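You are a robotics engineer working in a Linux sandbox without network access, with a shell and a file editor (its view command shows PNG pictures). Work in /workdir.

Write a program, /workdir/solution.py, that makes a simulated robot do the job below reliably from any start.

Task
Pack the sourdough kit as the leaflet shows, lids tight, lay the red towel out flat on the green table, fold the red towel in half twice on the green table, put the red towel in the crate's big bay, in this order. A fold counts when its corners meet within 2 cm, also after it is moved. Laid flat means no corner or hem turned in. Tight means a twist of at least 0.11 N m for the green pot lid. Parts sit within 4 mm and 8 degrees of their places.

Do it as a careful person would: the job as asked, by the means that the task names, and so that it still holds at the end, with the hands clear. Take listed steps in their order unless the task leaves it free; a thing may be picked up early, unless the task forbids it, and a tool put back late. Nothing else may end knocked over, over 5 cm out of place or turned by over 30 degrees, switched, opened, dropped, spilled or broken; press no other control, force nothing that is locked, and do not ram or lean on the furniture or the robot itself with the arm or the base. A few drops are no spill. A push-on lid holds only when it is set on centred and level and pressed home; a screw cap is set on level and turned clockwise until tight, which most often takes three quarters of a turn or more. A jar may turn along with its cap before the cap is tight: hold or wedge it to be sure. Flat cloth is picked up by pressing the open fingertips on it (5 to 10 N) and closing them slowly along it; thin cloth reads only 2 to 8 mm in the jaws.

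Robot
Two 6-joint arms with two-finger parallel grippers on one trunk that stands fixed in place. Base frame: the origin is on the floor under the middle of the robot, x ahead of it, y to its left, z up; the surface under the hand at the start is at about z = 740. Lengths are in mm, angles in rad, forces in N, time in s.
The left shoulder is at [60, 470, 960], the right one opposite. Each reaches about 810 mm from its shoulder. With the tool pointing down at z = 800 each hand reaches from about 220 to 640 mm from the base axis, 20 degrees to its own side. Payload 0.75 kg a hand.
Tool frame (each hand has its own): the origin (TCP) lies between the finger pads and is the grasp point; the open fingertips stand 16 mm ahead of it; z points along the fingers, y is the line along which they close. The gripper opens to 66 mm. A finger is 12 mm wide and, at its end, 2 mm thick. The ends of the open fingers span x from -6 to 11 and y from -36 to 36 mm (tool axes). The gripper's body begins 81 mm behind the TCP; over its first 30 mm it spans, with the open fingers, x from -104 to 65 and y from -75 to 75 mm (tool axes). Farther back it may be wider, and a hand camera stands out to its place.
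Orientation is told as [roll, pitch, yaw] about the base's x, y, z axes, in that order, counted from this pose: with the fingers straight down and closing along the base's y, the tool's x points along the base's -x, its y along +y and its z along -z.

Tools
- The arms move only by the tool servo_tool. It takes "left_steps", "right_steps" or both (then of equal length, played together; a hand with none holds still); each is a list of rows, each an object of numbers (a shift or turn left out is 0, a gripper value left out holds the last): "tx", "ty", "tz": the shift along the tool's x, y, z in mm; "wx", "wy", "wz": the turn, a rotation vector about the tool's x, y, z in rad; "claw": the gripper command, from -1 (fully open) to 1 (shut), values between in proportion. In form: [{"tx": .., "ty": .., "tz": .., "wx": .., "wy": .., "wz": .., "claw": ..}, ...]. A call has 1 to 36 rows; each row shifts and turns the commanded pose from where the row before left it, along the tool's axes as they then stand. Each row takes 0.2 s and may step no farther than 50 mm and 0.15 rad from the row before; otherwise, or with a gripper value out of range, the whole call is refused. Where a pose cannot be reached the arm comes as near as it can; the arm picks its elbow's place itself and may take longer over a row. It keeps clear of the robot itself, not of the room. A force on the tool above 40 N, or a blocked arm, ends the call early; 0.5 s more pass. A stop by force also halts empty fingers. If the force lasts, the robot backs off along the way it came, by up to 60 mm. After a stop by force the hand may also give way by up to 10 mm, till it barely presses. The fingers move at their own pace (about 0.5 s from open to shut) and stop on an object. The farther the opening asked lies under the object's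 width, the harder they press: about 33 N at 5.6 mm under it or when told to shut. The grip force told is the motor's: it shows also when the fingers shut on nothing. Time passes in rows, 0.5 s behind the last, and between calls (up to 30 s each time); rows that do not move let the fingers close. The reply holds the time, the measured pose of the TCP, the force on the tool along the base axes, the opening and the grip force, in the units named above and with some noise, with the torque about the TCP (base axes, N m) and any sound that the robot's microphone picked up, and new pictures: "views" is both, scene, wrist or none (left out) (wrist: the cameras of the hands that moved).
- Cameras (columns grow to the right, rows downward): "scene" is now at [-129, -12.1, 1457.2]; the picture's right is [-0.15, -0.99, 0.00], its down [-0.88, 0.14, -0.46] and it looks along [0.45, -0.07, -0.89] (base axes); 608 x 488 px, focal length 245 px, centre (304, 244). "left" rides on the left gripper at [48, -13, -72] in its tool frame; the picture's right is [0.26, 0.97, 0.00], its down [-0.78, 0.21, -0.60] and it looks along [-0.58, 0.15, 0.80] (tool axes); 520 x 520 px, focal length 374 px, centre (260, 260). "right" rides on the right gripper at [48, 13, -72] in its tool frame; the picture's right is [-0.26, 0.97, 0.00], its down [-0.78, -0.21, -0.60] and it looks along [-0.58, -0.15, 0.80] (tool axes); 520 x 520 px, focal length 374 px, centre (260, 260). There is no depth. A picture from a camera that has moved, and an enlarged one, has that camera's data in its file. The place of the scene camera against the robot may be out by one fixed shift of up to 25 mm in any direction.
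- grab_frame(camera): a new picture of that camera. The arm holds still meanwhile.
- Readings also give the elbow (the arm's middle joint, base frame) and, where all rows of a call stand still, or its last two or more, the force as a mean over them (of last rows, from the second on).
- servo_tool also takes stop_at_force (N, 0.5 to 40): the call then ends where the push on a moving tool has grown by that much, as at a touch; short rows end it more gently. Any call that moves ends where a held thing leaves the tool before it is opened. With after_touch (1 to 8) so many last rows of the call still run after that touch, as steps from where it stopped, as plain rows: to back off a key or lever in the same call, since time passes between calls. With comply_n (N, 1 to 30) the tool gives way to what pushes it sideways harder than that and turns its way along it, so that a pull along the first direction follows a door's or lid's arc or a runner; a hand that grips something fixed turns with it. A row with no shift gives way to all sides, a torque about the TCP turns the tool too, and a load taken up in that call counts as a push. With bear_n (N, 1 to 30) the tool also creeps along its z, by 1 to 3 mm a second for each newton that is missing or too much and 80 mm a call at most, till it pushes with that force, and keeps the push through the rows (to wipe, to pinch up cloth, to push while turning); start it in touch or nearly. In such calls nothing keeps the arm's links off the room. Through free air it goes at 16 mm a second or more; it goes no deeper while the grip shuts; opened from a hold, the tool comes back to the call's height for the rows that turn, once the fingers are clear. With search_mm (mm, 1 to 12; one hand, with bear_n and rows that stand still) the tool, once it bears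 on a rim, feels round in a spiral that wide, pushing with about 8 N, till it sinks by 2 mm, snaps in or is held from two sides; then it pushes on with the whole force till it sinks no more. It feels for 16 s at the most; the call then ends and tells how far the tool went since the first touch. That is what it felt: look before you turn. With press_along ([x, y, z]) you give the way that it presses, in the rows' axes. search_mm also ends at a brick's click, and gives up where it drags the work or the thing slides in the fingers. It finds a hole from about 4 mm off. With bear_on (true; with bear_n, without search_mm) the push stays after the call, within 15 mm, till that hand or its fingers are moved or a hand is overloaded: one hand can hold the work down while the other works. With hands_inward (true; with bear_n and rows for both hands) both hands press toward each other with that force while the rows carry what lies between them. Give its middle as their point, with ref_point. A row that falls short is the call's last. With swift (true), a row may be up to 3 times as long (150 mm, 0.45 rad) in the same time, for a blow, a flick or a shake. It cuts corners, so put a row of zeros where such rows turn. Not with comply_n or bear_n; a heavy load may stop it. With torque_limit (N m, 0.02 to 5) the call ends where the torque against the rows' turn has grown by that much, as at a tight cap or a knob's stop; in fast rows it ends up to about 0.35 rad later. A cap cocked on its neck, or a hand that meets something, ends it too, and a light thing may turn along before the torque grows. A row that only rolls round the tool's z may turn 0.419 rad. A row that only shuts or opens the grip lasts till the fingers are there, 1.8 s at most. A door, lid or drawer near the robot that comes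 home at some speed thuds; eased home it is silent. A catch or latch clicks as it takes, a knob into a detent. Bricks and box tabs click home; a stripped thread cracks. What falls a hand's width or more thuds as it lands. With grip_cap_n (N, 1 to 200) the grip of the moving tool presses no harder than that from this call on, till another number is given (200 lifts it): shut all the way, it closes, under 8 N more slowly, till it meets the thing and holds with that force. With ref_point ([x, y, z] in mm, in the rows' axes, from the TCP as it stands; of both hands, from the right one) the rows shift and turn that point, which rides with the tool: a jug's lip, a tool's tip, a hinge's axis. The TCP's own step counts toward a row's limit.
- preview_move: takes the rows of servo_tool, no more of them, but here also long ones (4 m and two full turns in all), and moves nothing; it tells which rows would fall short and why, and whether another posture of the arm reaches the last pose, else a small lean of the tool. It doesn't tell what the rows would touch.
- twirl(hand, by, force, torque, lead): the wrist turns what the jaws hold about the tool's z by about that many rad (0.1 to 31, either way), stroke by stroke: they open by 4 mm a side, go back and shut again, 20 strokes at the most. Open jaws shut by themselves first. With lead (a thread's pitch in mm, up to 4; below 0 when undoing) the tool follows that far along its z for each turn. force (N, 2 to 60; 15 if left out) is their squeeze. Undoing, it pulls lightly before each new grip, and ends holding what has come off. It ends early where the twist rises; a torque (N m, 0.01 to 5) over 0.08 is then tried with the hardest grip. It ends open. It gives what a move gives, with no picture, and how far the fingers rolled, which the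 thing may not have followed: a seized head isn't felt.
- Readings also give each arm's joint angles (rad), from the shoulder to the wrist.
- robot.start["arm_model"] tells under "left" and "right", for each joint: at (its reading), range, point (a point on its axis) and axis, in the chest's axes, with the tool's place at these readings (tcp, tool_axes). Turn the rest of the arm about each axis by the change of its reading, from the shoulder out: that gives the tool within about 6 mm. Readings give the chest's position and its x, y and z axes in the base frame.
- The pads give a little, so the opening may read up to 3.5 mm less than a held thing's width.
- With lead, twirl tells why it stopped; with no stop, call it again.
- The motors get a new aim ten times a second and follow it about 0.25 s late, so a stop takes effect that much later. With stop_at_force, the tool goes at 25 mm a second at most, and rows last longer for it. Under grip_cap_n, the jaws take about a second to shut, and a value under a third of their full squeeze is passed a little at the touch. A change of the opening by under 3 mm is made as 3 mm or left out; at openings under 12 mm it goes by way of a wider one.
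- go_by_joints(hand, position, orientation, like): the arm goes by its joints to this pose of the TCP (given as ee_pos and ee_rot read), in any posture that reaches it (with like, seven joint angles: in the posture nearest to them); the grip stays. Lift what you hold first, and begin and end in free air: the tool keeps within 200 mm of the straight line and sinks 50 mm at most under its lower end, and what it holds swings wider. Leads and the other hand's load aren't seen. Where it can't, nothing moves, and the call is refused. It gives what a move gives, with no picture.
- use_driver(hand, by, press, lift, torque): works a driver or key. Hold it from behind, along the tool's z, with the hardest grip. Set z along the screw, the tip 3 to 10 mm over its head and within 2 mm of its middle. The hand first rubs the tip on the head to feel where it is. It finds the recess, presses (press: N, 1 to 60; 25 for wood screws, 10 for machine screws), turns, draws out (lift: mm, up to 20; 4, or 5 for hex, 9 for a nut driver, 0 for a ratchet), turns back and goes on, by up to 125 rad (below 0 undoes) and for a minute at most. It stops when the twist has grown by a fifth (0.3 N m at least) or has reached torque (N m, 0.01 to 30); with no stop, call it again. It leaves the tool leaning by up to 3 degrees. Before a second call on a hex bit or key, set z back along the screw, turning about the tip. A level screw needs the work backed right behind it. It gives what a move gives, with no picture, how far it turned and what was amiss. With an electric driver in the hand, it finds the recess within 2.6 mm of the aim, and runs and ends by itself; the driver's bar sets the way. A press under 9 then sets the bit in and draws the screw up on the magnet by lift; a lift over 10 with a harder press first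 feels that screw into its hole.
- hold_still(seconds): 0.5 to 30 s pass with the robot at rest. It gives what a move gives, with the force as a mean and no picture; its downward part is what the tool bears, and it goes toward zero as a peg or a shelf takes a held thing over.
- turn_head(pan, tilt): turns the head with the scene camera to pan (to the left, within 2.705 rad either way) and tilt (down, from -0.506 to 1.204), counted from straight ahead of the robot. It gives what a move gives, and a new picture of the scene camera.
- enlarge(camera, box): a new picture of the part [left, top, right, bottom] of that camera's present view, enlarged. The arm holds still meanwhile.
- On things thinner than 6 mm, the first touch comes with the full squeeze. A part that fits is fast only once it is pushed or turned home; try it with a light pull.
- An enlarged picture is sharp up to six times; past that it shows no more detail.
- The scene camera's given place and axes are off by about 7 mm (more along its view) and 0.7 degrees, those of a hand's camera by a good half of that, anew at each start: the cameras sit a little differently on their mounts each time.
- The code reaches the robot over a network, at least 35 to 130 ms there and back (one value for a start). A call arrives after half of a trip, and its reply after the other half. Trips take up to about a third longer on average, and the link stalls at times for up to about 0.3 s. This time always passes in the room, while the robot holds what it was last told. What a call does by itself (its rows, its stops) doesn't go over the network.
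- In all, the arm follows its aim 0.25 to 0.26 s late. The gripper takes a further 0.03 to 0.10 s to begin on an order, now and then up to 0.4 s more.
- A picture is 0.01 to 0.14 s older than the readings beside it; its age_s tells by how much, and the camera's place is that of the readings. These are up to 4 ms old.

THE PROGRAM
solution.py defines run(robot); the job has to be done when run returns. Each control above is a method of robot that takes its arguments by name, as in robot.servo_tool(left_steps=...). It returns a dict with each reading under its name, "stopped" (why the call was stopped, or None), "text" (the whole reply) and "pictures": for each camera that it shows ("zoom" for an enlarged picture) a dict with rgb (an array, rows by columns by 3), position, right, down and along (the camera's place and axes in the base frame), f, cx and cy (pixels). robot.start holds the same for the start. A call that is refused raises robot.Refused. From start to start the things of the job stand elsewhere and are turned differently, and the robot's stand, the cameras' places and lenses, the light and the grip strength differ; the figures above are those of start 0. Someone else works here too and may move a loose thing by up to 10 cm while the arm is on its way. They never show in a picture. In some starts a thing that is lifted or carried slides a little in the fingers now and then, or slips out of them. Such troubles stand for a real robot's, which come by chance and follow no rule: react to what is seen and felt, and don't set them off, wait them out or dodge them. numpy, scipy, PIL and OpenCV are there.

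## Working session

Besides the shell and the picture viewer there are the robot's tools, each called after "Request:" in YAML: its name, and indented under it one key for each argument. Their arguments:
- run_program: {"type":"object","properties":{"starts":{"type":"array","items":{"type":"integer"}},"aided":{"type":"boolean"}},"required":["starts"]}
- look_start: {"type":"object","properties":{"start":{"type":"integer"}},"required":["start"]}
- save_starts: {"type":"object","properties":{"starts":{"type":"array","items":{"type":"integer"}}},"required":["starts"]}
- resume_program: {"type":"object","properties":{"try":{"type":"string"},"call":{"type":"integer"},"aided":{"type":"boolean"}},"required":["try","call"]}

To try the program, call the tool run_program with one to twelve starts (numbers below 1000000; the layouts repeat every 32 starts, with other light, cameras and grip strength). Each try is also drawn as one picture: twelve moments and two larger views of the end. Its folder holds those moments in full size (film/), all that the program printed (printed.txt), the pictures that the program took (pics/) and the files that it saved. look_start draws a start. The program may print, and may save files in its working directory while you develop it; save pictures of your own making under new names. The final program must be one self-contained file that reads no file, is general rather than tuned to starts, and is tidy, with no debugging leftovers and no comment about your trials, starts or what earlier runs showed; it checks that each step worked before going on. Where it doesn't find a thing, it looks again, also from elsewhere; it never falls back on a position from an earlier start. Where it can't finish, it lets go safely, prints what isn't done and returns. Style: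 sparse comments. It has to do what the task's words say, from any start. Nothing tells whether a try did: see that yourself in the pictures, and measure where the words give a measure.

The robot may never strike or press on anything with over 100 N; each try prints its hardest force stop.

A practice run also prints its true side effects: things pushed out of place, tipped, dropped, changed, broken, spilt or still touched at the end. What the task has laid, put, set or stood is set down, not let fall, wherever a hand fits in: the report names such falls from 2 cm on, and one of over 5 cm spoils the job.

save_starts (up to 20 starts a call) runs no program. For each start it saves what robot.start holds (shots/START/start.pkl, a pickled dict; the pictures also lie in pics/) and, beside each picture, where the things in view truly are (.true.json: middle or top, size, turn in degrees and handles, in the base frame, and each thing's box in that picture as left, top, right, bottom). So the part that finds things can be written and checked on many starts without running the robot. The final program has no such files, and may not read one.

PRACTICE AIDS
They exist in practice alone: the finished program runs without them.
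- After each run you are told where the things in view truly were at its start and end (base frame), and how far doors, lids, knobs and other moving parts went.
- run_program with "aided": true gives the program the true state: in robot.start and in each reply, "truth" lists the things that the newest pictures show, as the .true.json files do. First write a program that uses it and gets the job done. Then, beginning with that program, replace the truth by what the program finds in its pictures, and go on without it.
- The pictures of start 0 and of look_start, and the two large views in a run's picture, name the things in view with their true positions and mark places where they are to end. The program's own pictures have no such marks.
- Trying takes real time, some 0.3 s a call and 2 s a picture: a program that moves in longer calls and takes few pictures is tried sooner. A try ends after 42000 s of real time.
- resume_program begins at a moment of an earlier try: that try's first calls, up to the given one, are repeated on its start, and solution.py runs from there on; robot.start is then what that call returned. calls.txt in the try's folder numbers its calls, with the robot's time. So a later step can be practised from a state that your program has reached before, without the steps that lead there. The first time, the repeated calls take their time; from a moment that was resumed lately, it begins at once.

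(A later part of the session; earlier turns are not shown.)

```bash
cd /workdir && cat src/60_kit.py; cat dev/dbg.py dev/x1.py dev/x9.py build.py
```

```text
# ---------------------------------------------------------------- packing the kit

HALF_TURN = pose(R=spin(np.pi * Z))
CRATE_CORNERS = np.array([[-126, -195, 0], [126, -195, 0], [126, 195, 0], [-126, 195, 0.0]])
LEANS = np.array([0, 10, 20, 27, 34, 40, 46]) * DEG
HOLE_DEPTH = Crate.DECK - Crate.FLOOR


def holding(part, lean):
    """The pose of a round part in the tool frame when it is held at that lean."""
    height = 7 + 2 * np.sin(abs(lean)) if part.height < 20 else max(part.height - 20, 27.5)
    R = downward(0, lean)
    return inverse(pose(height * Z - R @ PAD, R))


def holding_blade(lean):
    """The same for the scraper, held by one end; below 0 the hand's camera is on top."""
    R = downward(np.pi * (lean < 0), lean * DEG)
    return inverse(pose([-28, 0, 46] - R @ PAD, R))


def dragged(C, point, by):
    """Where a crate at C comes to when it is dragged a short way by a point of it."""
    centre = carry(C, -30 * Y)
    lever = np.cross(Z, carry(C, point) - centre) / 160
    shift = np.linalg.solve(np.eye(3) + np.outer(lever, lever), by)
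    return pose(centre + shift, spin(lever @ shift / 160 * Z)) @ pose(-centre) @ C


class Packer:
    def __init__(self, rig, scene):
        self.rig, self.scene = rig, scene

    def seat(self, part):
        return self.scene.crate.T @ part.seat

    def relief(self, part):
        """What is in the way of the hand that moves this part."""
        return Relief(self.scene, part, *[pot for pot, lid in zip(self.scene.pots, self.scene.lids) if lid is part])

    def transfer(self, relief, arm, part, source, target):
        """The cost and the hold of the arm's best way to take the part from one place to the other."""
        best, leans = (np.inf, None), LEANS
        if target[2, 3] > TABLE + 1:
            leans = LEANS[:1] if part is self.scene.lids[0] else LEANS[:4]
        for lean in leans:
            hold, cost = holding(part, lean), 40 * lean
            for place, opening in ((target, part.width + 10), (source, part.width + 22)):
                if cost < best[0]:
                    cost += relief.best_pose(arm, place, hold, min(opening, OPEN))[0]
            best = min(best, (cost, hold), key=first)
        return best

    def free_spots(self, relief, room, count=40):
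        """Free places on the table, those first that both arms reach best."""
        free = (relief.heights < TABLE + 1) & self.scene.on_table(GRID, 10)
        space = ndimage.distance_transform_edt(free)[::4, ::4] * CELL
        spots, space = GRID[::4, ::4][space > room], space[space > room]
        beyond = [np.maximum(norm((spots - arm.shoulder)[:, :2], axis=1) - 570, 0) for arm in self.rig.arms]
        spots = spots[np.argsort(beyond[0] + 1.3 * beyond[1] - 2 * np.minimum(space, room + 25))]
        for _ in range(count):
            if len(spots):
                yield standing(spots[0])
                spots = spots[norm(spots - spots[0], axis=1) > 30]

    def next_hop(self, part):
        """The arm, the hold and the place (None for its seat) of the part's next move."""
        relief, right = self.relief(part), self.rig.right
        cost, hold = self.transfer(relief, right, part, part.T, self.seat(part))
        options = [(cost, right, hold, None)]
        for spot in self.free_spots(relief, part.radius + 14):
            if len(options) > 10 or cost < 45:
                break
            onward = self.transfer(relief, right, part, spot, self.seat(part))[0]
            if onward == np.inf:
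                onward = norm((spot[:3, 3] - right.shoulder)[:2]) - 400
                if onward > norm((part.foot - right.shoulder)[:2]) - 440:
                    continue
            for arm in self.rig.arms:
                effort, hold = self.transfer(relief, arm, part, part.T, spot)
                if hold is not None and norm(spot[:3, 3] - part.foot) > 30:
                    options.append((35 + effort + onward, arm, hold, spot))
        cost, arm, hold, spot = min(options, key=first)
        if hold is None:
            raise Trouble(f'no hand can take the {part.name}')
        log('hop', part.name, part.foot, arm.side, 'lean %.0f' % (180 - tilt(hold) / DEG), 'to', spot if spot is None else spot[:3, 3], 'cost %.0f' % cost)  #DBG
        return arm, hold, spot

    def take(self, arm, part, hold):
        is_blade = part is self.scene.scraper
        opening = min(part.width + 22, OPEN)
        self.rig.park([other for other in self.rig.arms if other is not arm])
        for _ in range(3):
            before = part.T
            T = Relief(self.scene, part).best_pose(arm, part.T, hold, opening, 2 if is_blade else 24)[1]
            if T is None:
                raise Trouble(f'the {part.name} cannot be reached')
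            rise = part.top + 14 - carry(T, TIP)[2]
            arm.grip(opening)
            Relief(self.scene).travel({arm: shifted(T, rise * Z)})
            if self.scene.sight(arm, part)[part] < 0.2:
                raise Trouble(f'the {part.name} is no longer where it was')
            T = part.T @ inverse(before) @ T if is_blade else shifted(T, part.foot - before[:3, 3])
            if norm(part.foot - before[:3, 3]) < 7:
                break
        else:
            raise Trouble(f'the {part.name} keeps moving')
        truth(part)  #DBG
        arm.go(shifted(T, (rise - 6) * Z), shifted(T, 14 * Z), speed=70)
        if arm.lower(T, stride=5, push=8) > 5:
            raise Trouble(f'the fingers do not pass the {part.name}')
        if arm.miss(T)[2] < -2.5:
            arm.go(T, speed=20, rest=1)
        log('taking', part.name, arm.miss(T))  #DBG
        self.clasp(arm, part)
        arm.go(shifted(T, 18 * Z), speed=50)
        arm.check_load()

    def clasp(self, arm, part):
        hold = inverse(arm.tool) @ part.T
        arm.grip(part.width + 9)
        arm.grip(0, 3)
        log('took', part.name, arm.width)  #DBG
        if not max(part.width - 6, 1) < arm.width < part.width + 3:
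            raise Trouble(f'the fingers missed the {part.name}')
        if part is self.scene.scraper:
            across = hold[:3, 1]
            hold = pose(R=spin(np.cross(across, np.sign(across[1]) * Y))) @ hold
        hold[1, 3] = 0
        arm.load, arm.hold = part, hold

    def release(self, arm, away=40 * Z):
        if arm.load:
            arm.load.T = arm.tool @ arm.hold
        arm.load = None
        arm.grip(min(arm.width + 11, OPEN), 2)
        arm.go(shifted(arm.tool, away), speed=120)

    def put_down(self, arm, spot):
        part = arm.load
        relief = Relief(self.scene, part)
        T = relief.best_pose(arm, spot, arm.hold, part.width + 8)[1]
        if T is None:
            raise Trouble(f'no room to set the {part.name} down')
        relief.travel({arm: shifted(T, 16 * Z)})
        self.scene.sight(arm)
        T = upright(T @ arm.hold, spot[:3, 3]) @ inverse(arm.hold)
        arm.go(shifted(T, 7 * Z), speed=50)
        arm.lower(shifted(T, -2 * Z), arm.hold[:3, 3], stride=4, push=5)
        log('put', part.name, arm.miss(T))  #DBG
        self.release(arm)
        truth(part)  #DBG
        part.T = standing(part.foot)

    def over_seat(self, arm, height):
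        """Brings the held part over its seat and looks at both; returns the tool pose that seats it."""
        part, crate = arm.load, self.scene.crate
        for _ in range(4):
            relief, before = self.relief(part), crate.T
            T = relief.best_pose(arm, self.seat(part), arm.hold, part.width + 8, 2 if part is self.scene.scraper else 24)[1]
            if T is None:
                raise Trouble(f'the seat of the {part.name} cannot be reached')
            if norm(arm.miss(T)[:2]) < 15:
                arm.go(shifted(arm.tool, (height - arm.miss(T)[2]) * Z), shifted(T, height * Z), speed=70, rest=2)
                arm.check_load()
            else:
                Relief(self.scene, part).travel({arm: shifted(T, height * Z)})
            if self.scene.sight(arm, crate)[crate] < 0.5:
                self.scene.follow_moved_crate()
            elif norm(self.seat(part)[:3, 3] - carry(before, part.seat[:3, 3])) < 8:
                truth(part)  #DBG
                return crate.T @ inverse(before) @ T
        raise Trouble('the crate keeps moving')

    def insert(self, arm):
        """Lowers the held pot, brush or lid into its seat."""
        part = arm.load
        depth = 11 if part in self.scene.lids else HOLE_DEPTH
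        for attempt in range(6):
            T = self.over_seat(arm, depth + 22)
            T = upright(T @ arm.hold, self.seat(part)[:3, 3]) @ inverse(arm.hold)
            goal = shifted(T, 1.1 * (attempt > 1) * heading(2.5 * attempt) - 2 * Z)
            arm.go(shifted(goal, (depth + 15) * Z), speed=50)
            left = arm.lower(goal, arm.hold[:3, 3], push=5.5, gate=depth + 2) - 2
            log('inserted', part.name, attempt, '%.1f' % left)  #DBG
            seated(self, part)  #DBG
            arm.check_load()
            if left < depth - 4:
                return
        raise Trouble(f'the {part.name} does not go into its seat')

    def push(self, arm, forces):
        """Presses down ever harder till a lid snaps on; tells whether it did."""
        start = arm.aim = arm.tool
        for force in forces:
            if 'snap' in self.rig.sounds or not arm.press(force, start):
                break
            log('  press', force, arm.miss(start), self.rig.reply['right_ft_force'])  #DBG
            if arm.miss(start)[2] < -5:
                break
        arm.press(0, arm.tool)
        return 'snap' in self.rig.sounds

    def press_lid(self, arm):
        """Presses the lid home, first as it is held, then with the shut fingertips."""
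        part = arm.load
        snapped = self.push(arm, (8, 14, 20))
        seated(self, part)  #DBG
        self.release(arm, 32 * Z)
        if not snapped:
            arm.grip(0)
            T = shifted(arm.tool, carry(self.seat(part), part.height * Z) - carry(arm.tool, TIP))
            arm.go(shifted(T, 12 * Z), speed=50)
            arm.lower(T, push=4)
            snapped = self.push(arm, (14, 20, 25, 30, 34))
            seated(self, part)  #DBG
            arm.go(shifted(T, 40 * Z), speed=120)
        if not snapped:
            raise Trouble(f'the {part.name} does not snap on')

    def screw_lid(self, arm):
        """Turns the lid on, bearing down so that the pot stays put."""
        part = arm.load
        for stroke in range(3):
            start = arm.aim = arm.tool
            arm.press(12 + 3 * stroke, start)
            tight = False
            while arm.angles[5] < 2.3 and not tight:
                r = arm.roll(0.42)
                t = DBG['truth']  #DBG
                log('  turn %.2f' % arm.angles[5], arm.miss(start, 0 * Z), r['right_ft_force'], r['right_ft_torque'][2], '%.0f' % (1000 * (backward(arm.shoulder, arm.command) - arm.angles)[5]), [(t[n]['yaw'], t[n]['foot_top_z'][0], t[n]['tilt']) for n in ('green pot lid', 'starter pot') if n in t])  #DBG
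                tight = abs(r['right_ft_torque'][2]) > 0.5
            arm.aim = arm.tool
            arm.press(0, arm.tool)
            if tight or stroke == 2:
                break
            arm.grip(OPEN)
            T = upright(arm.tool @ arm.hold, self.seat(part)[:3, 3] + 2 * Z) @ inverse(arm.hold)
            arm.go(shifted(arm.tool, 20 * Z), speed=80)
            arm.roll(-2.6 - arm.angles[5], 0.35)
            T = downward(bearing(-arm.tool[:3, 0]))
            T = pose(self.seat(part)[:3, 3] + 9 * Z - T @ (1, 0, PAD[2]), T)
            arm.go(shifted(T, 14 * Z), speed=60)
            arm.lower(T, stride=4)
            log('  regrasp', arm.miss(T))  #DBG
            arm.grip(0, 3)
        seated(self, part)  #DBG
        self.release(arm)

    def blade_hold(self, arm, place):
        relief = Relief(self.scene, self.scene.scraper)
        return min(((relief.best_pose(arm, place, hold, 26, 2)[0], hold) for hold in map(holding_blade, (43, -38))), key=first)

    def pass_scraper(self):
        """The left hand takes the scraper by one end and passes it to the right."""
        scene, left, right = self.scene, self.rig.left, self.rig.right
        part = scene.scraper
        relief = Relief(scene, part)
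        holds = self.blade_hold(left, part.T)[1], self.blade_hold(right, self.seat(part))[1]
        self.take(left, part, holds[0])
        place = standing((390, 0), np.pi / 2, TABLE)
        place[2, 3] += max(relief.depths(carry(place, next(part.corners())))[-1] + 25, 80)
        relief.travel({left: min((place @ turn @ inverse(left.hold) for turn in (pose(), HALF_TURN)), key=lambda T: T[1, 2])})
        scene.check_blade(left)
        T = max((part.T @ turn @ inverse(holds[1]) for turn in (pose(), HALF_TURN)), key=lambda T: T[1, 2])
        right.grip(34)
        relief.travel({right: T @ pose(-70 * Z)})
        left.check_load()
        right.go(T @ pose(-25 * Z), speed=70)
        right.go(T, speed=40, rest=1)
        log('handover', right.miss(T))  #DBG
        part.T = left.tool @ left.hold
        self.clasp(right, part)
        self.release(left, -70 * left.tool[:3, 2])
        scene.check_blade(right)
        self.rig.park([left])

    def slot_in(self, arm):
        """Sets the scraper into the slot at a slant, the corner under the fingers first."""
        part = arm.load
        for aside in (0, 0, 1, -1, 0, 1.8, -1.8, .5, -.5, 0):
            self.over_seat(arm, HOLE_DEPTH + 30)
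            self.scene.check_blade(arm)
            seat = self.seat(part)
            T = (seat if seat[:3, 0] @ part.T[:3, 0] > 0 else seat @ HALF_TURN) @ inverse(arm.hold)
            ahead = unit(T[:3, 2] * (1, 1, 0))
            across = np.cross(ahead, Z)
            corner = seat[:3, 3] - 40 * ahead
            point = carry(inverse(T), corner)
            slanted = pose(corner, spin(9 * DEG * across) @ T[:3, :3]) @ pose(-point)
            goal = shifted(slanted, 3 * ahead + aside * across + (HOLE_DEPTH - 5) * Z)
            arm.go(shifted(goal, 20 * Z), speed=50)
            left = arm.lower(goal, point, gate=5)
            log('corner', aside, '%.1f' % left)  #DBG
            if left < 2 and arm.lower(shifted(slanted, 1.5 * Z), point) < 3:
                arm.go(shifted(T, 2 * Z), speed=20, touching=True)
                return
            seated(self, part)  #DBG
        raise Trouble('the scraper does not go into its slot')

    def reach_gap(self, C):
        """How far the holes of a crate at C lie outside the right arm's easy reach."""
        holes = norm((carry(C, [(x, y, 0) for x, y, _ in Crate.HOLES]) - self.rig.right.shoulder)[:, :2], axis=1)
        return max(holes[0] - 555, holes.max() - 580, 290 - holes.min(), 0)

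    def shortfall(self, C):
        """The same, and how nearly the slot points at the shoulder, which would leave the wrist straight."""
        askew = abs(C[:3, 1] @ heading(self.rig.right.radial(carry(C, Crate.SLOT))))
        return self.reach_gap(C) + 120 * max(0.55 - askew, 0) * (self.scene.scraper not in self.scene.packed)

    def crate_is_handy(self):
        scraper = self.scene.scraper
        return self.reach_gap(self.scene.crate.T) < 12 and (
            scraper in self.scene.packed or self.blade_hold(self.rig.right, self.seat(scraper))[0] < 32)

    def plan_drag(self, shortfall, overhang):
        """The tool poses of the drag by a wall that best makes up the crate's shortfall."""
        scene, arm = self.scene, self.rig.right
        relief, whole = Relief(scene, scene.crate, *scene.packed), Relief(scene, scene.crate)
        rim = np.vstack([line(a, b, Z, 10)[:, 0] for a, b in zip(CRATE_CORNERS, np.roll(CRATE_CORNERS, 1, 0))])
        walls = [(x, 192.5, 0) for x in (-85, -40, 0, 40, 85)] + [(x, y, 90) for x in (-123.5, 123.5) for y in (-30, 20, 90, 155)]
        room = max(relief.depths(carry(scene.crate.T, rim) + Z)[1], 0)
        options = []
        for (x, y, yaw), half in itertools.product(walls, (0, 180)):
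            grasp = pose((x, y, 26), downward((yaw + half) * DEG)) @ pose(-PAD)
            effort = whole.cost(arm, scene.crate.T @ grasp, hand_points(34))
            for way in map(heading, np.arange(0, 360, 20) * DEG) if effort < np.inf else ():
                C, path = scene.crate.T, [scene.crate.T @ grasp]
                for distance in range(15, 230, 15):
                    C = dragged(C, (x, y, 0), 15 * way)
                    path = path + [C @ grasp]
                    if (not scene.on_table(carry(C, CRATE_CORNERS), (-overhang / 2, -overhang)).all() or arm.strain(path[-1]) > 0.8
                            or relief.depths(carry(C, rim) + Z)[1] > room):
                        break
                    pushed = way @ unit(carry(C, -30 * Y) - path[-1][:3, 3])
                    options.append((effort / 2 + distance * (1.3 + 0.3 * pushed) + 6 * shortfall(dragged(C, (x, y, 0), -12 * way)), path))
        if not options:
            raise Trouble('the crate cannot be drawn nearer')
        return min(options, key=first)[1]

    def drag_crate(self, shortfall, overhang=24):
        scene, arm, crate = self.scene, self.rig.right, self.scene.crate
        path, before = self.plan_drag(shortfall, overhang), crate.T
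        log('drag', path[0][:3, 3], tw(gap(path[0], path[-1])), shortfall(crate.T), shortfall(path[-1] @ inverse(path[0]) @ crate.T), 'crate to', (path[-1] @ inverse(path[0]) @ crate.T)[:3, 3])  #DBG
        arm.grip(34)
        Relief(scene).travel({arm: shifted(path[0], 40 * Z)})
        if scene.sight(arm, crate)[crate] < 0.3 or norm(crate.foot - before[:3, 3]) > 10:
            raise Trouble('the crate is no longer where it was')
        path = [crate.T @ inverse(before) @ T for T in path]
        arm.go(shifted(path[0], 12 * Z), speed=70)
        if arm.lower(path[0], stride=5, push=8) > 6:
            raise Trouble('the fingers do not pass the wall of the crate')
        arm.grip(0, 3)
        self.rig.follow({arm: path + [shifted(path[-1], (path[-1] - path[-2])[:3, 3] / 3)]}, touching=True)
        log('drawn', arm.miss(path[-1]), arm.width, self.rig.reply['right_ft_force'])  #DBG
        arm.go(arm.tool, touching=True)
        arm.grip(20)
        self.release(arm)

    def place_crate(self, shortfall):
        for tolerance in range(18, 44, 2):
            if shortfall(self.scene.crate.T) < tolerance:
                return
            try:
                self.drag_crate(shortfall, 130)
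            except Trouble as trouble:
                log('TROUBLE', trouble)  #DBG
                self.let_go()
            self.scene.survey()
            truth(self.scene.crate)  #DBG
        raise Trouble('the crate does not go where it is needed')

    def push_crate_aside(self):
        """Makes room for the towel, but keeps the crate within reach."""
        self.place_crate(lambda C: max(carry(C, CRATE_CORNERS)[:, 1].max() + 210, 0)
                         + max(norm((carry(C, Crate.BAY) - self.rig.right.shoulder)[:2]) - 560, 0))

    def fetch_crate(self):
        """Brings the bay where both hands reach it, with the pots to its right or behind it."""
        goals = [carry(standing((395 + 1.2 * slant, -168), (quarter + slant) * DEG), CRATE_CORNERS - Crate.BAY * Y)
                 for quarter in (0, 90) for slant in range(4, 25, 2)]
        leaflet = morph(self.scene.leaflet > 0, cv2.MORPH_DILATE, 8)
        goals = np.array([goal for goal in goals if not footprint(goal)[leaflet].any()] or goals[:1])
        self.place_crate(lambda C: norm(goals - carry(C, CRATE_CORNERS), axis=(1, 2)).min() / 2)

    def advance(self, part):
        """Takes the part to its seat, by way of the table where one hand cannot do it."""
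        arm = self.rig.right
        if part is self.scene.scraper:
            self.pass_scraper()
            self.slot_in(arm)
        else:
            for _ in range(4):
                arm, hold, spot = self.next_hop(part)
                self.take(arm, part, hold)
                if spot is None:
                    break
                self.put_down(arm, spot)
            else:
                raise Trouble(f'the {part.name} cannot be brought to its seat')
            self.rig.sounds = ''
            self.insert(arm)
        if part is self.scene.lids[0]:
            self.screw_lid(arm)
        elif part in self.scene.lids:
            self.press_lid(arm)
        else:
            self.release(arm)
        log('DONE', part.name)  #DBG
        seated(self, part)  #DBG
        self.scene.packed.append(part)
        self.scene.follow_crate()

    def let_go(self):
        """Sets down whatever the hands hold, and lifts them clear."""
        for arm in self.rig.arms:
            if arm.load:
                relief = Relief(self.scene, arm.load)
                spots = [(relief.best_pose(arm, spot, arm.hold, arm.load.width + 8)[0], spot)
                         for spot in self.free_spots(relief, arm.load.radius + 14)]
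                with contextlib.suppress(Trouble, ValueError):
                    self.put_down(arm, min(spots, key=first)[1])
            if arm.load or arm.tool[2, 3] < 860:
                self.release(arm)

    def pack(self):
        scene, drags = self.scene, 0
        for _ in range(len(scene.parts) + 20):
            try:
                waiting = [part for part in scene.parts if part not in scene.packed]
                if not waiting:
                    return
                if drags < 5 and not self.crate_is_handy():
                    drags += 1
                    self.drag_crate(self.shortfall)
                elif waiting[0].T is None:
                    raise Trouble(f'the {waiting[0].name} is not in view')
                else:
                    self.advance(waiting[0])
            except Trouble as trouble:
                log('TROUBLE', trouble)  #DBG
                truth(waiting[0], True)  #DBG
                self.let_go()
            scene.survey()
            truth(scene.crate)  #DBG
def draw(view, things, others=(), scale=1):
    I = cv2.resize(np.uint8(view.rgb[..., ::-1] * (0.6 + 0.4 * view.clear[..., None])), None, fx=scale, fy=scale, interpolation=cv2.INTER_CUBIC)
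    for t in things:
        if t.T is None: continue
        P, u, n = trace(view, t, others)
        if len(P) < 2: continue
        o, s = probe(view, t.tint, u, n, 2)
        for a, oo, ss in zip(u, o, s):
            cv2.circle(I, tuple(int(x) for x in ((a + .5) * scale - .5) * 16), 14, (255, 255, 0) if ss > .3 and abs(oo) < 1.5 else (0, 0, 255), -1, cv2.LINE_AA, 4)
    return I


import sys as _sys, pickle as _pickle, time as _time, os as _os
np.set_printoptions(precision=1, suppress=True, linewidth=220)
DBG = {'n': 0, 'truth': {}, 't': 0, 'out': None, 'log': None, 'offline': False, 't0': _time.time()}
TRUE_NAMES = {'crate': 'sourdough kit crate', 'green pot': 'starter pot', 'yellow pot': 'flour pot', 'purple pot': 'seed pot', 'blue pot': 'salt pot', 'brush': 'round flour brush',
              'scraper': 'small bowl scraper', 'green lid': 'green pot lid', 'yellow lid': 'yellow pot lid', 'purple lid': 'purple pot lid', 'blue lid': 'blue pot lid'}
def tw(g): return g * [1, 1, 1, 1 / DEG, 1 / DEG, 1 / DEG]
def log(*a):
    if DBG['offline']: return print(*a)
    if DBG['out'] is None: DBG['out'] = open('out.txt', 'w', buffering=1)
    print(f"{DBG['n']} {DBG['t']:.0f}s", *a, file=DBG['out'])
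def record(name, k, r):
    DBG['n'] += 1; DBG['t'] = r.get('time_s', DBG['t'])
    for t in r.get('truth') or []: DBG['truth'][t['name']] = t
    if DBG['offline']: return
    if DBG['log'] is None: DBG['log'] = open('log.pkl', 'wb')
    _pickle.dump((name, k, {a: b for a, b in r.items() if a != 'pictures'}, _time.time() - DBG['t0']), DBG['log']); DBG['log'].flush()
    odd = {a: b for a, b in r.items() if not a.startswith(('left_', 'right_', 'chest', 'head')) and 'joints allow' not in a and 'times; it has' not in a and a != 'taken' and not a.startswith(('stops so', 'stopped in')) and a not in ('pictures', 'text', 'truth', 'time_s') and b is not None}
    if odd: log('  !', name, odd)
def show(tag, view, things=(), others=()):
    if not DBG['offline']: cv2.imwrite(f"d{DBG['n']:04d}_{tag}.jpg", draw(view, things, others))
def truth(thing, raw=False):
    t = DBG['truth'].get(TRUE_NAMES.get(thing.name, thing.name))
    if raw: return log('  RAW', t)
    if t and thing.T is not None:
        log('  TRUE', thing.name, t['centre'], 'tilt', t['tilt'], 'yaw', t['yaw'], 'est-true', thing.middle - t['centre'] - DBG.get('gauge', 0), 'tilt %.1f' % (tilt(thing.T) / DEG), 'yaw %.1f' % (bearing(thing.T[:3, 0]) / DEG), {k: v for k, v in t.items() if k not in ('name', 'centre', 'size', 'yaw', 'tilt', 'foot_top_z')})
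def gauge(scene):
    t = DBG['truth'].get('green table')
    if t: DBG['gauge'] = scene.table.foot - t['top']; log('gauge', DBG['gauge'])
def seated(packer, part):
    t = DBG['truth'].get(TRUE_NAMES.get(part.name, part.name)); c = DBG['truth'].get('sourdough kit crate')
    if t and c:
        C = standing(c['centre'], bearing(packer.scene.crate.T[:3, 0]))
        log('  SEAT', part.name, np.array(t['centre']) - carry(C @ part.seat, part.height / 2 * Z), 'tilt', t['tilt'], 'yaw', t['yaw'], 'z', t['foot_top_z'], 'crate', c['centre'][:2], c['yaw'], 'F', packer.rig.reply['right_ft_force'])
def snap(rig, tag, cams=()):
    if DBG['offline']: return
    u = rig.head.project(np.array([470, 60, 830.]))
    rgb = rig.call('enlarge', camera='scene', box=[u[0] - 115, u[1] - 92, u[0] + 115, u[1] + 92])['pictures']['zoom']['rgb']
    cv2.imwrite(f"s{DBG['n']:04d}_{tag}.jpg", np.asarray(rgb)[..., ::-1])
    cloth(tag)
    for c in cams:
        cv2.imwrite(f"s{DBG['n']:04d}_{tag}_{c}.jpg", np.asarray(rig.call('grab_frame', camera=c)['pictures'][c]['rgb'])[..., ::-1])
def cloth(tag=''):
    t = DBG['truth'].get('red towel')
    if t: log('  CLOTH', tag, np.int32(t['own_corners']).tolist(), t['lies_open'], t['top_z'], {k: v for k, v in t.items() if k not in ('name', 'centre', 'corners', 'own_corners', 'lies_open', 'top_z', 'box')})
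def show_outline(view, o):
    if DBG['offline']: return
    I = np.uint8(view.rgb[..., ::-1]).copy()
    for p in view.project(o.points[::3]): cv2.circle(I, tuple(map(int, p)), 1, (255, 255, 0), -1)
    for t in o.tips:
        a, b = view.project(np.array([t.point, t.point + 25 * t.out]))
        cv2.line(I, tuple(map(int, a)), tuple(map(int, b)), (0, 255, 255), 2); cv2.putText(I, '%.0f' % (t.angle / DEG), tuple(map(int, b)), 0, .7, (0, 255, 255), 2)
        if t.hem is not None: cv2.line(I, tuple(map(int, a)), tuple(map(int, view.project(t.point + 45 * t.hem))), (255, 0, 0), 3)
    I = cv2.copyMakeBorder(I, 0, 0, 0, max(660 - I.shape[1], 0), 0)
    x = int(np.clip(view.project(o.points).mean(0)[0] - 330, 0, I.shape[1] - 660))
    cv2.imwrite(f"s{DBG['n']:04d}_look.jpg", I[:, x:x + 660])
    log('  look', 'area %.3f flaw %.1f' % (o.area, o.flaw()), o.sides, np.int32(o.corners[:, :2]).tolist(), [(np.int32(t.point[:2]).tolist(), int(t.angle / DEG)) for t in o.tips]); cloth()
    _pickle.dump((cv2.imencode('.png', np.uint8(view.rgb + .5))[1], view.T, view.f, view.centre + .5, DBG['truth'].get('red towel'), DBG.get('gauge')), open(f"v{DBG['n']:04d}.pkl", 'wb'))
def checkpoint(scene, tag, **more):
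    rig = scene.rig
    st = dict(arms=[{k: v for k, v in vars(a).items() if k not in ('rig', 'load')} for a in rig.arms], head=(rig.head.T, rig.head.f, rig.head.centre + .5, rig.head.size),
              things={t.name: t.T for t in [scene.table, scene.crate, scene.rest] + scene.parts}, packed=[t.name for t in scene.packed], towel=scene.towel, leaflet=scene.leaflet, more=more, gauge=DBG.get('gauge', 0))
    _pickle.dump(st, open(f"ck_{DBG['n']:04d}_{tag}.pkl", 'wb')); log('CHECKPOINT', tag)
def restore(robot):
    import base64, zlib
    S = _pickle.loads(zlib.decompress(base64.b64decode(STATE)))
    now = robot.hold_still(seconds=0.5)['time_s']; st = S[min(S, key=lambda t: abs(t + 0.7 - now))]; log('RESUME', st['more']['name'], now)
    rig = Rig.__new__(Rig); rig.robot, rig.reply, rig.sounds = robot, robot.start, ''
    rig.arms = rig.left, rig.right = Arm.__new__(Arm), Arm.__new__(Arm)
    for a, d in zip(rig.arms, st['arms']): vars(a).update(d, rig=rig, load=None)
    T, f, c, size = st['head']; rig.head = View(np.zeros((size[1], size[0], 3)), T, f, c)
    rig.call('hold_still', seconds=0.5)
    s = Scene(rig)
    for t in [s.table, s.crate, s.rest] + s.parts: t.T = st['things'][t.name]
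    s.packed = [t for t in s.parts if t.name in st['packed']]; s.towel, s.leaflet = st['towel'], st['leaflet']; DBG['gauge'] = st['gauge']
    return rig, s, st['more']
def run(robot):
    rig = Rig(robot); s = Scene(rig)
    s.survey(); gauge(s)
    s.calibrate()
    p = Packer(rig, s)
    p.pack()
    log('END', [t.name for t in s.packed])
def run(robot):
    rig, s, more = restore(robot); f = Folder(rig, s); p = Packer(rig, s)
    s.pots, s.lids, s.packed = [], [], [s.scraper, s.brush]
    try:
        f.flatten()
        f.iron(f.look())
        f.fold_lengthwise(); checkpoint(s, 'fold1')
        f.fold_across(); checkpoint(s, 'fold2')
        if DBG['offline']: s.crate.T = standing((410, -228), 0.1)
        else: s.survey(); p.fetch_crate(); checkpoint(s, 'fetched')
        f.stow()
    except Trouble as e: log('TROUBLE', e)
import sys,glob,re
# build.py [final] [extra files...]
args=sys.argv[1:]; final='final' in args; extra=[a for a in args if a.endswith('.py')]
out=next((a[2:] for a in args if a.startswith('o=')),'solution.py')
parts=[open(f).read().rstrip('\n') for f in sorted(glob.glob('/workdir/src/*.py'))]
s='\n\n\n'.join(parts)+'\n'
if final: s=''.join(l for l in s.splitlines(True) if '#DBG' not in l)
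else: s+='\n\n'+open('/workdir/dev/dbg.py').read()+''.join('\n\n'+open(f).read() for f in extra)
open(out,'w').write(s); compile(s,out,'exec')
```

```bash
cd /workdir && ls runs/027_start10/*.jpg | xargs -n1 basename | tr '\n' ' '; grep -n "CLOTH\|pinch" runs/027_start10/out.txt | cut -c1-260 | tail -32
```

```text
d0059_survey.jpg d0062_right.jpg d0079_survey.jpg d0082_right.jpg d0099_survey.jpg s0003_look.jpg s0005_look.jpg s0013_look.jpg s0025_hung.jpg s0027_laid.jpg s0032_look.jpg s0034_look.jpg s0046_hung.jpg s0048_laid.jpg s0053_look.jpg s0101_look.jpg s0113_hung.jpg s0115_laid.jpg s0121_look.jpg 3:3 314s   CLOTH  [[264, -130, 741], [616, -122, 746], [618, 262, 741], [266, 267, 746]] 1.0 757.0 {}
5:5 314s   CLOTH  [[264, -130, 741], [616, -122, 746], [618, 262, 741], [266, 267, 746]] 1.0 757.0 {}
8:13 330s   CLOTH  [[265, -130, 741], [617, -120, 741], [615, 259, 741], [266, 267, 745]] 1.0 752.0 {}
10:20 348s pinch left [445.7 242.6 742. ] lean 0 [-1.5 -0.1 -1.1] 5.0 50.0
11:20 348s pinch right [ 447.2 -115.2  742. ] lean 0 [-0.4 -0.3 -0.7] 2.2 50.0
15:25 357s   CLOTH hung [[620, 10, 753], [632, 8, 767], [455, 351, 756], [437, 348, 753]] 0.09 930.0 {}
17:27 361s   CLOTH laid [[601, -13, 741], [603, -7, 744], [440, 346, 742], [434, 347, 741]] 0.49 770.0 {}
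19:32 370s   CLOTH  [[601, -13, 741], [602, -7, 744], [439, 345, 742], [433, 347, 741]] 0.51 756.0 {}
23:34 370s   CLOTH  [[601, -13, 741], [602, -7, 744], [439, 345, 742], [433, 347, 741]] 0.51 756.0 {}
25:41 389s pinch left [508.9 155.4 742. ] lean 17 [ 0.4 -1.7  1.4] 6.2 50.0
26:41 389s pinch right [382.7  94.3 742. ] lean 29 [2.3 0.8 1.5] 3.0 50.0
30:46 397s   CLOTH hung [[551, 177, 751], [564, 172, 759], [516, 187, 760], [536, 183, 753]] 0.07 952.0 {}
32:48 400s   CLOTH laid [[546, 178, 743], [543, 181, 746], [514, 192, 741], [541, 179, 741]] 0.25 771.0 {}
34:53 410s   CLOTH  [[546, 178, 743], [544, 181, 747], [514, 192, 741], [541, 179, 741]] 0.26 764.0 {}
52:101 459s   CLOTH  [[546, 178, 743], [544, 181, 747], [514, 192, 741], [541, 179, 741]] 0.26 764.0 {}
54:108 472s pinch left [407.3 208.1 742. ] lean 16 [-5.7 -4.9  2.7] 5.8 50.0
55:108 472s pinch right [372.6  65.3 742. ] lean 30 [-14.    8.4   3.2] 4.5 50.0
59:113 480s   CLOTH hung [[497, -47, 775], [517, -30, 779], [458, -27, 746], [491, -55, 747]] 0.12 930.0 {}
61:115 483s   CLOTH laid [[495, -52, 755], [487, -43, 749], [440, -33, 746], [475, -56, 746]] 0.22 785.0 {}
64:121 494s   CLOTH  [[504, -54, 747], [488, -45, 746], [438, -33, 746], [474, -56, 746]] 0.23 781.0 {}
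```

```bash
cd /workdir && cat strip.py | head -20; cd runs/027_start10 && python3 ../../strip.py 3 600 s0025_hung.jpg s0027_laid.jpg s0032_look.jpg s0046_hung.jpg s0048_laid.jpg s0053_look.jpg s0113_hung.jpg s0115_laid.jpg s0121_look.jpg; ls -la /workdir/v/a.png
```

```text
import sys,cv2,numpy as np,os
# strip.py cols width files...
cols,w=int(sys.argv[1]),int(sys.argv[2]); h=int(w*.78); T=[]
for f in sys.argv[3:]:
    I=cv2.imread(f); k=min(w/I.shape[1],h/I.shape[0]); I=cv2.resize(I,None,fx=k,fy=k,interpolation=cv2.INTER_AREA)[:h,:w]
    I=cv2.copyMakeBorder(I,0,h-I.shape[0],0,w-I.shape[1],0); cv2.putText(I,f.split('start')[-1][:-4].replace('/s0',' '),(2,12),0,.42,(255,255,255),1); T.append(I)
T+=[0*T[0]]*(-len(T)%cols)
cv2.imwrite('/workdir/v/a.png',np.vstack([np.hstack(T[i:i+cols]) for i in range(0,len(T),cols)]))
-rw-r--r-- 1 agent agent 2988571 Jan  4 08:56 /workdir/v/a.png
```

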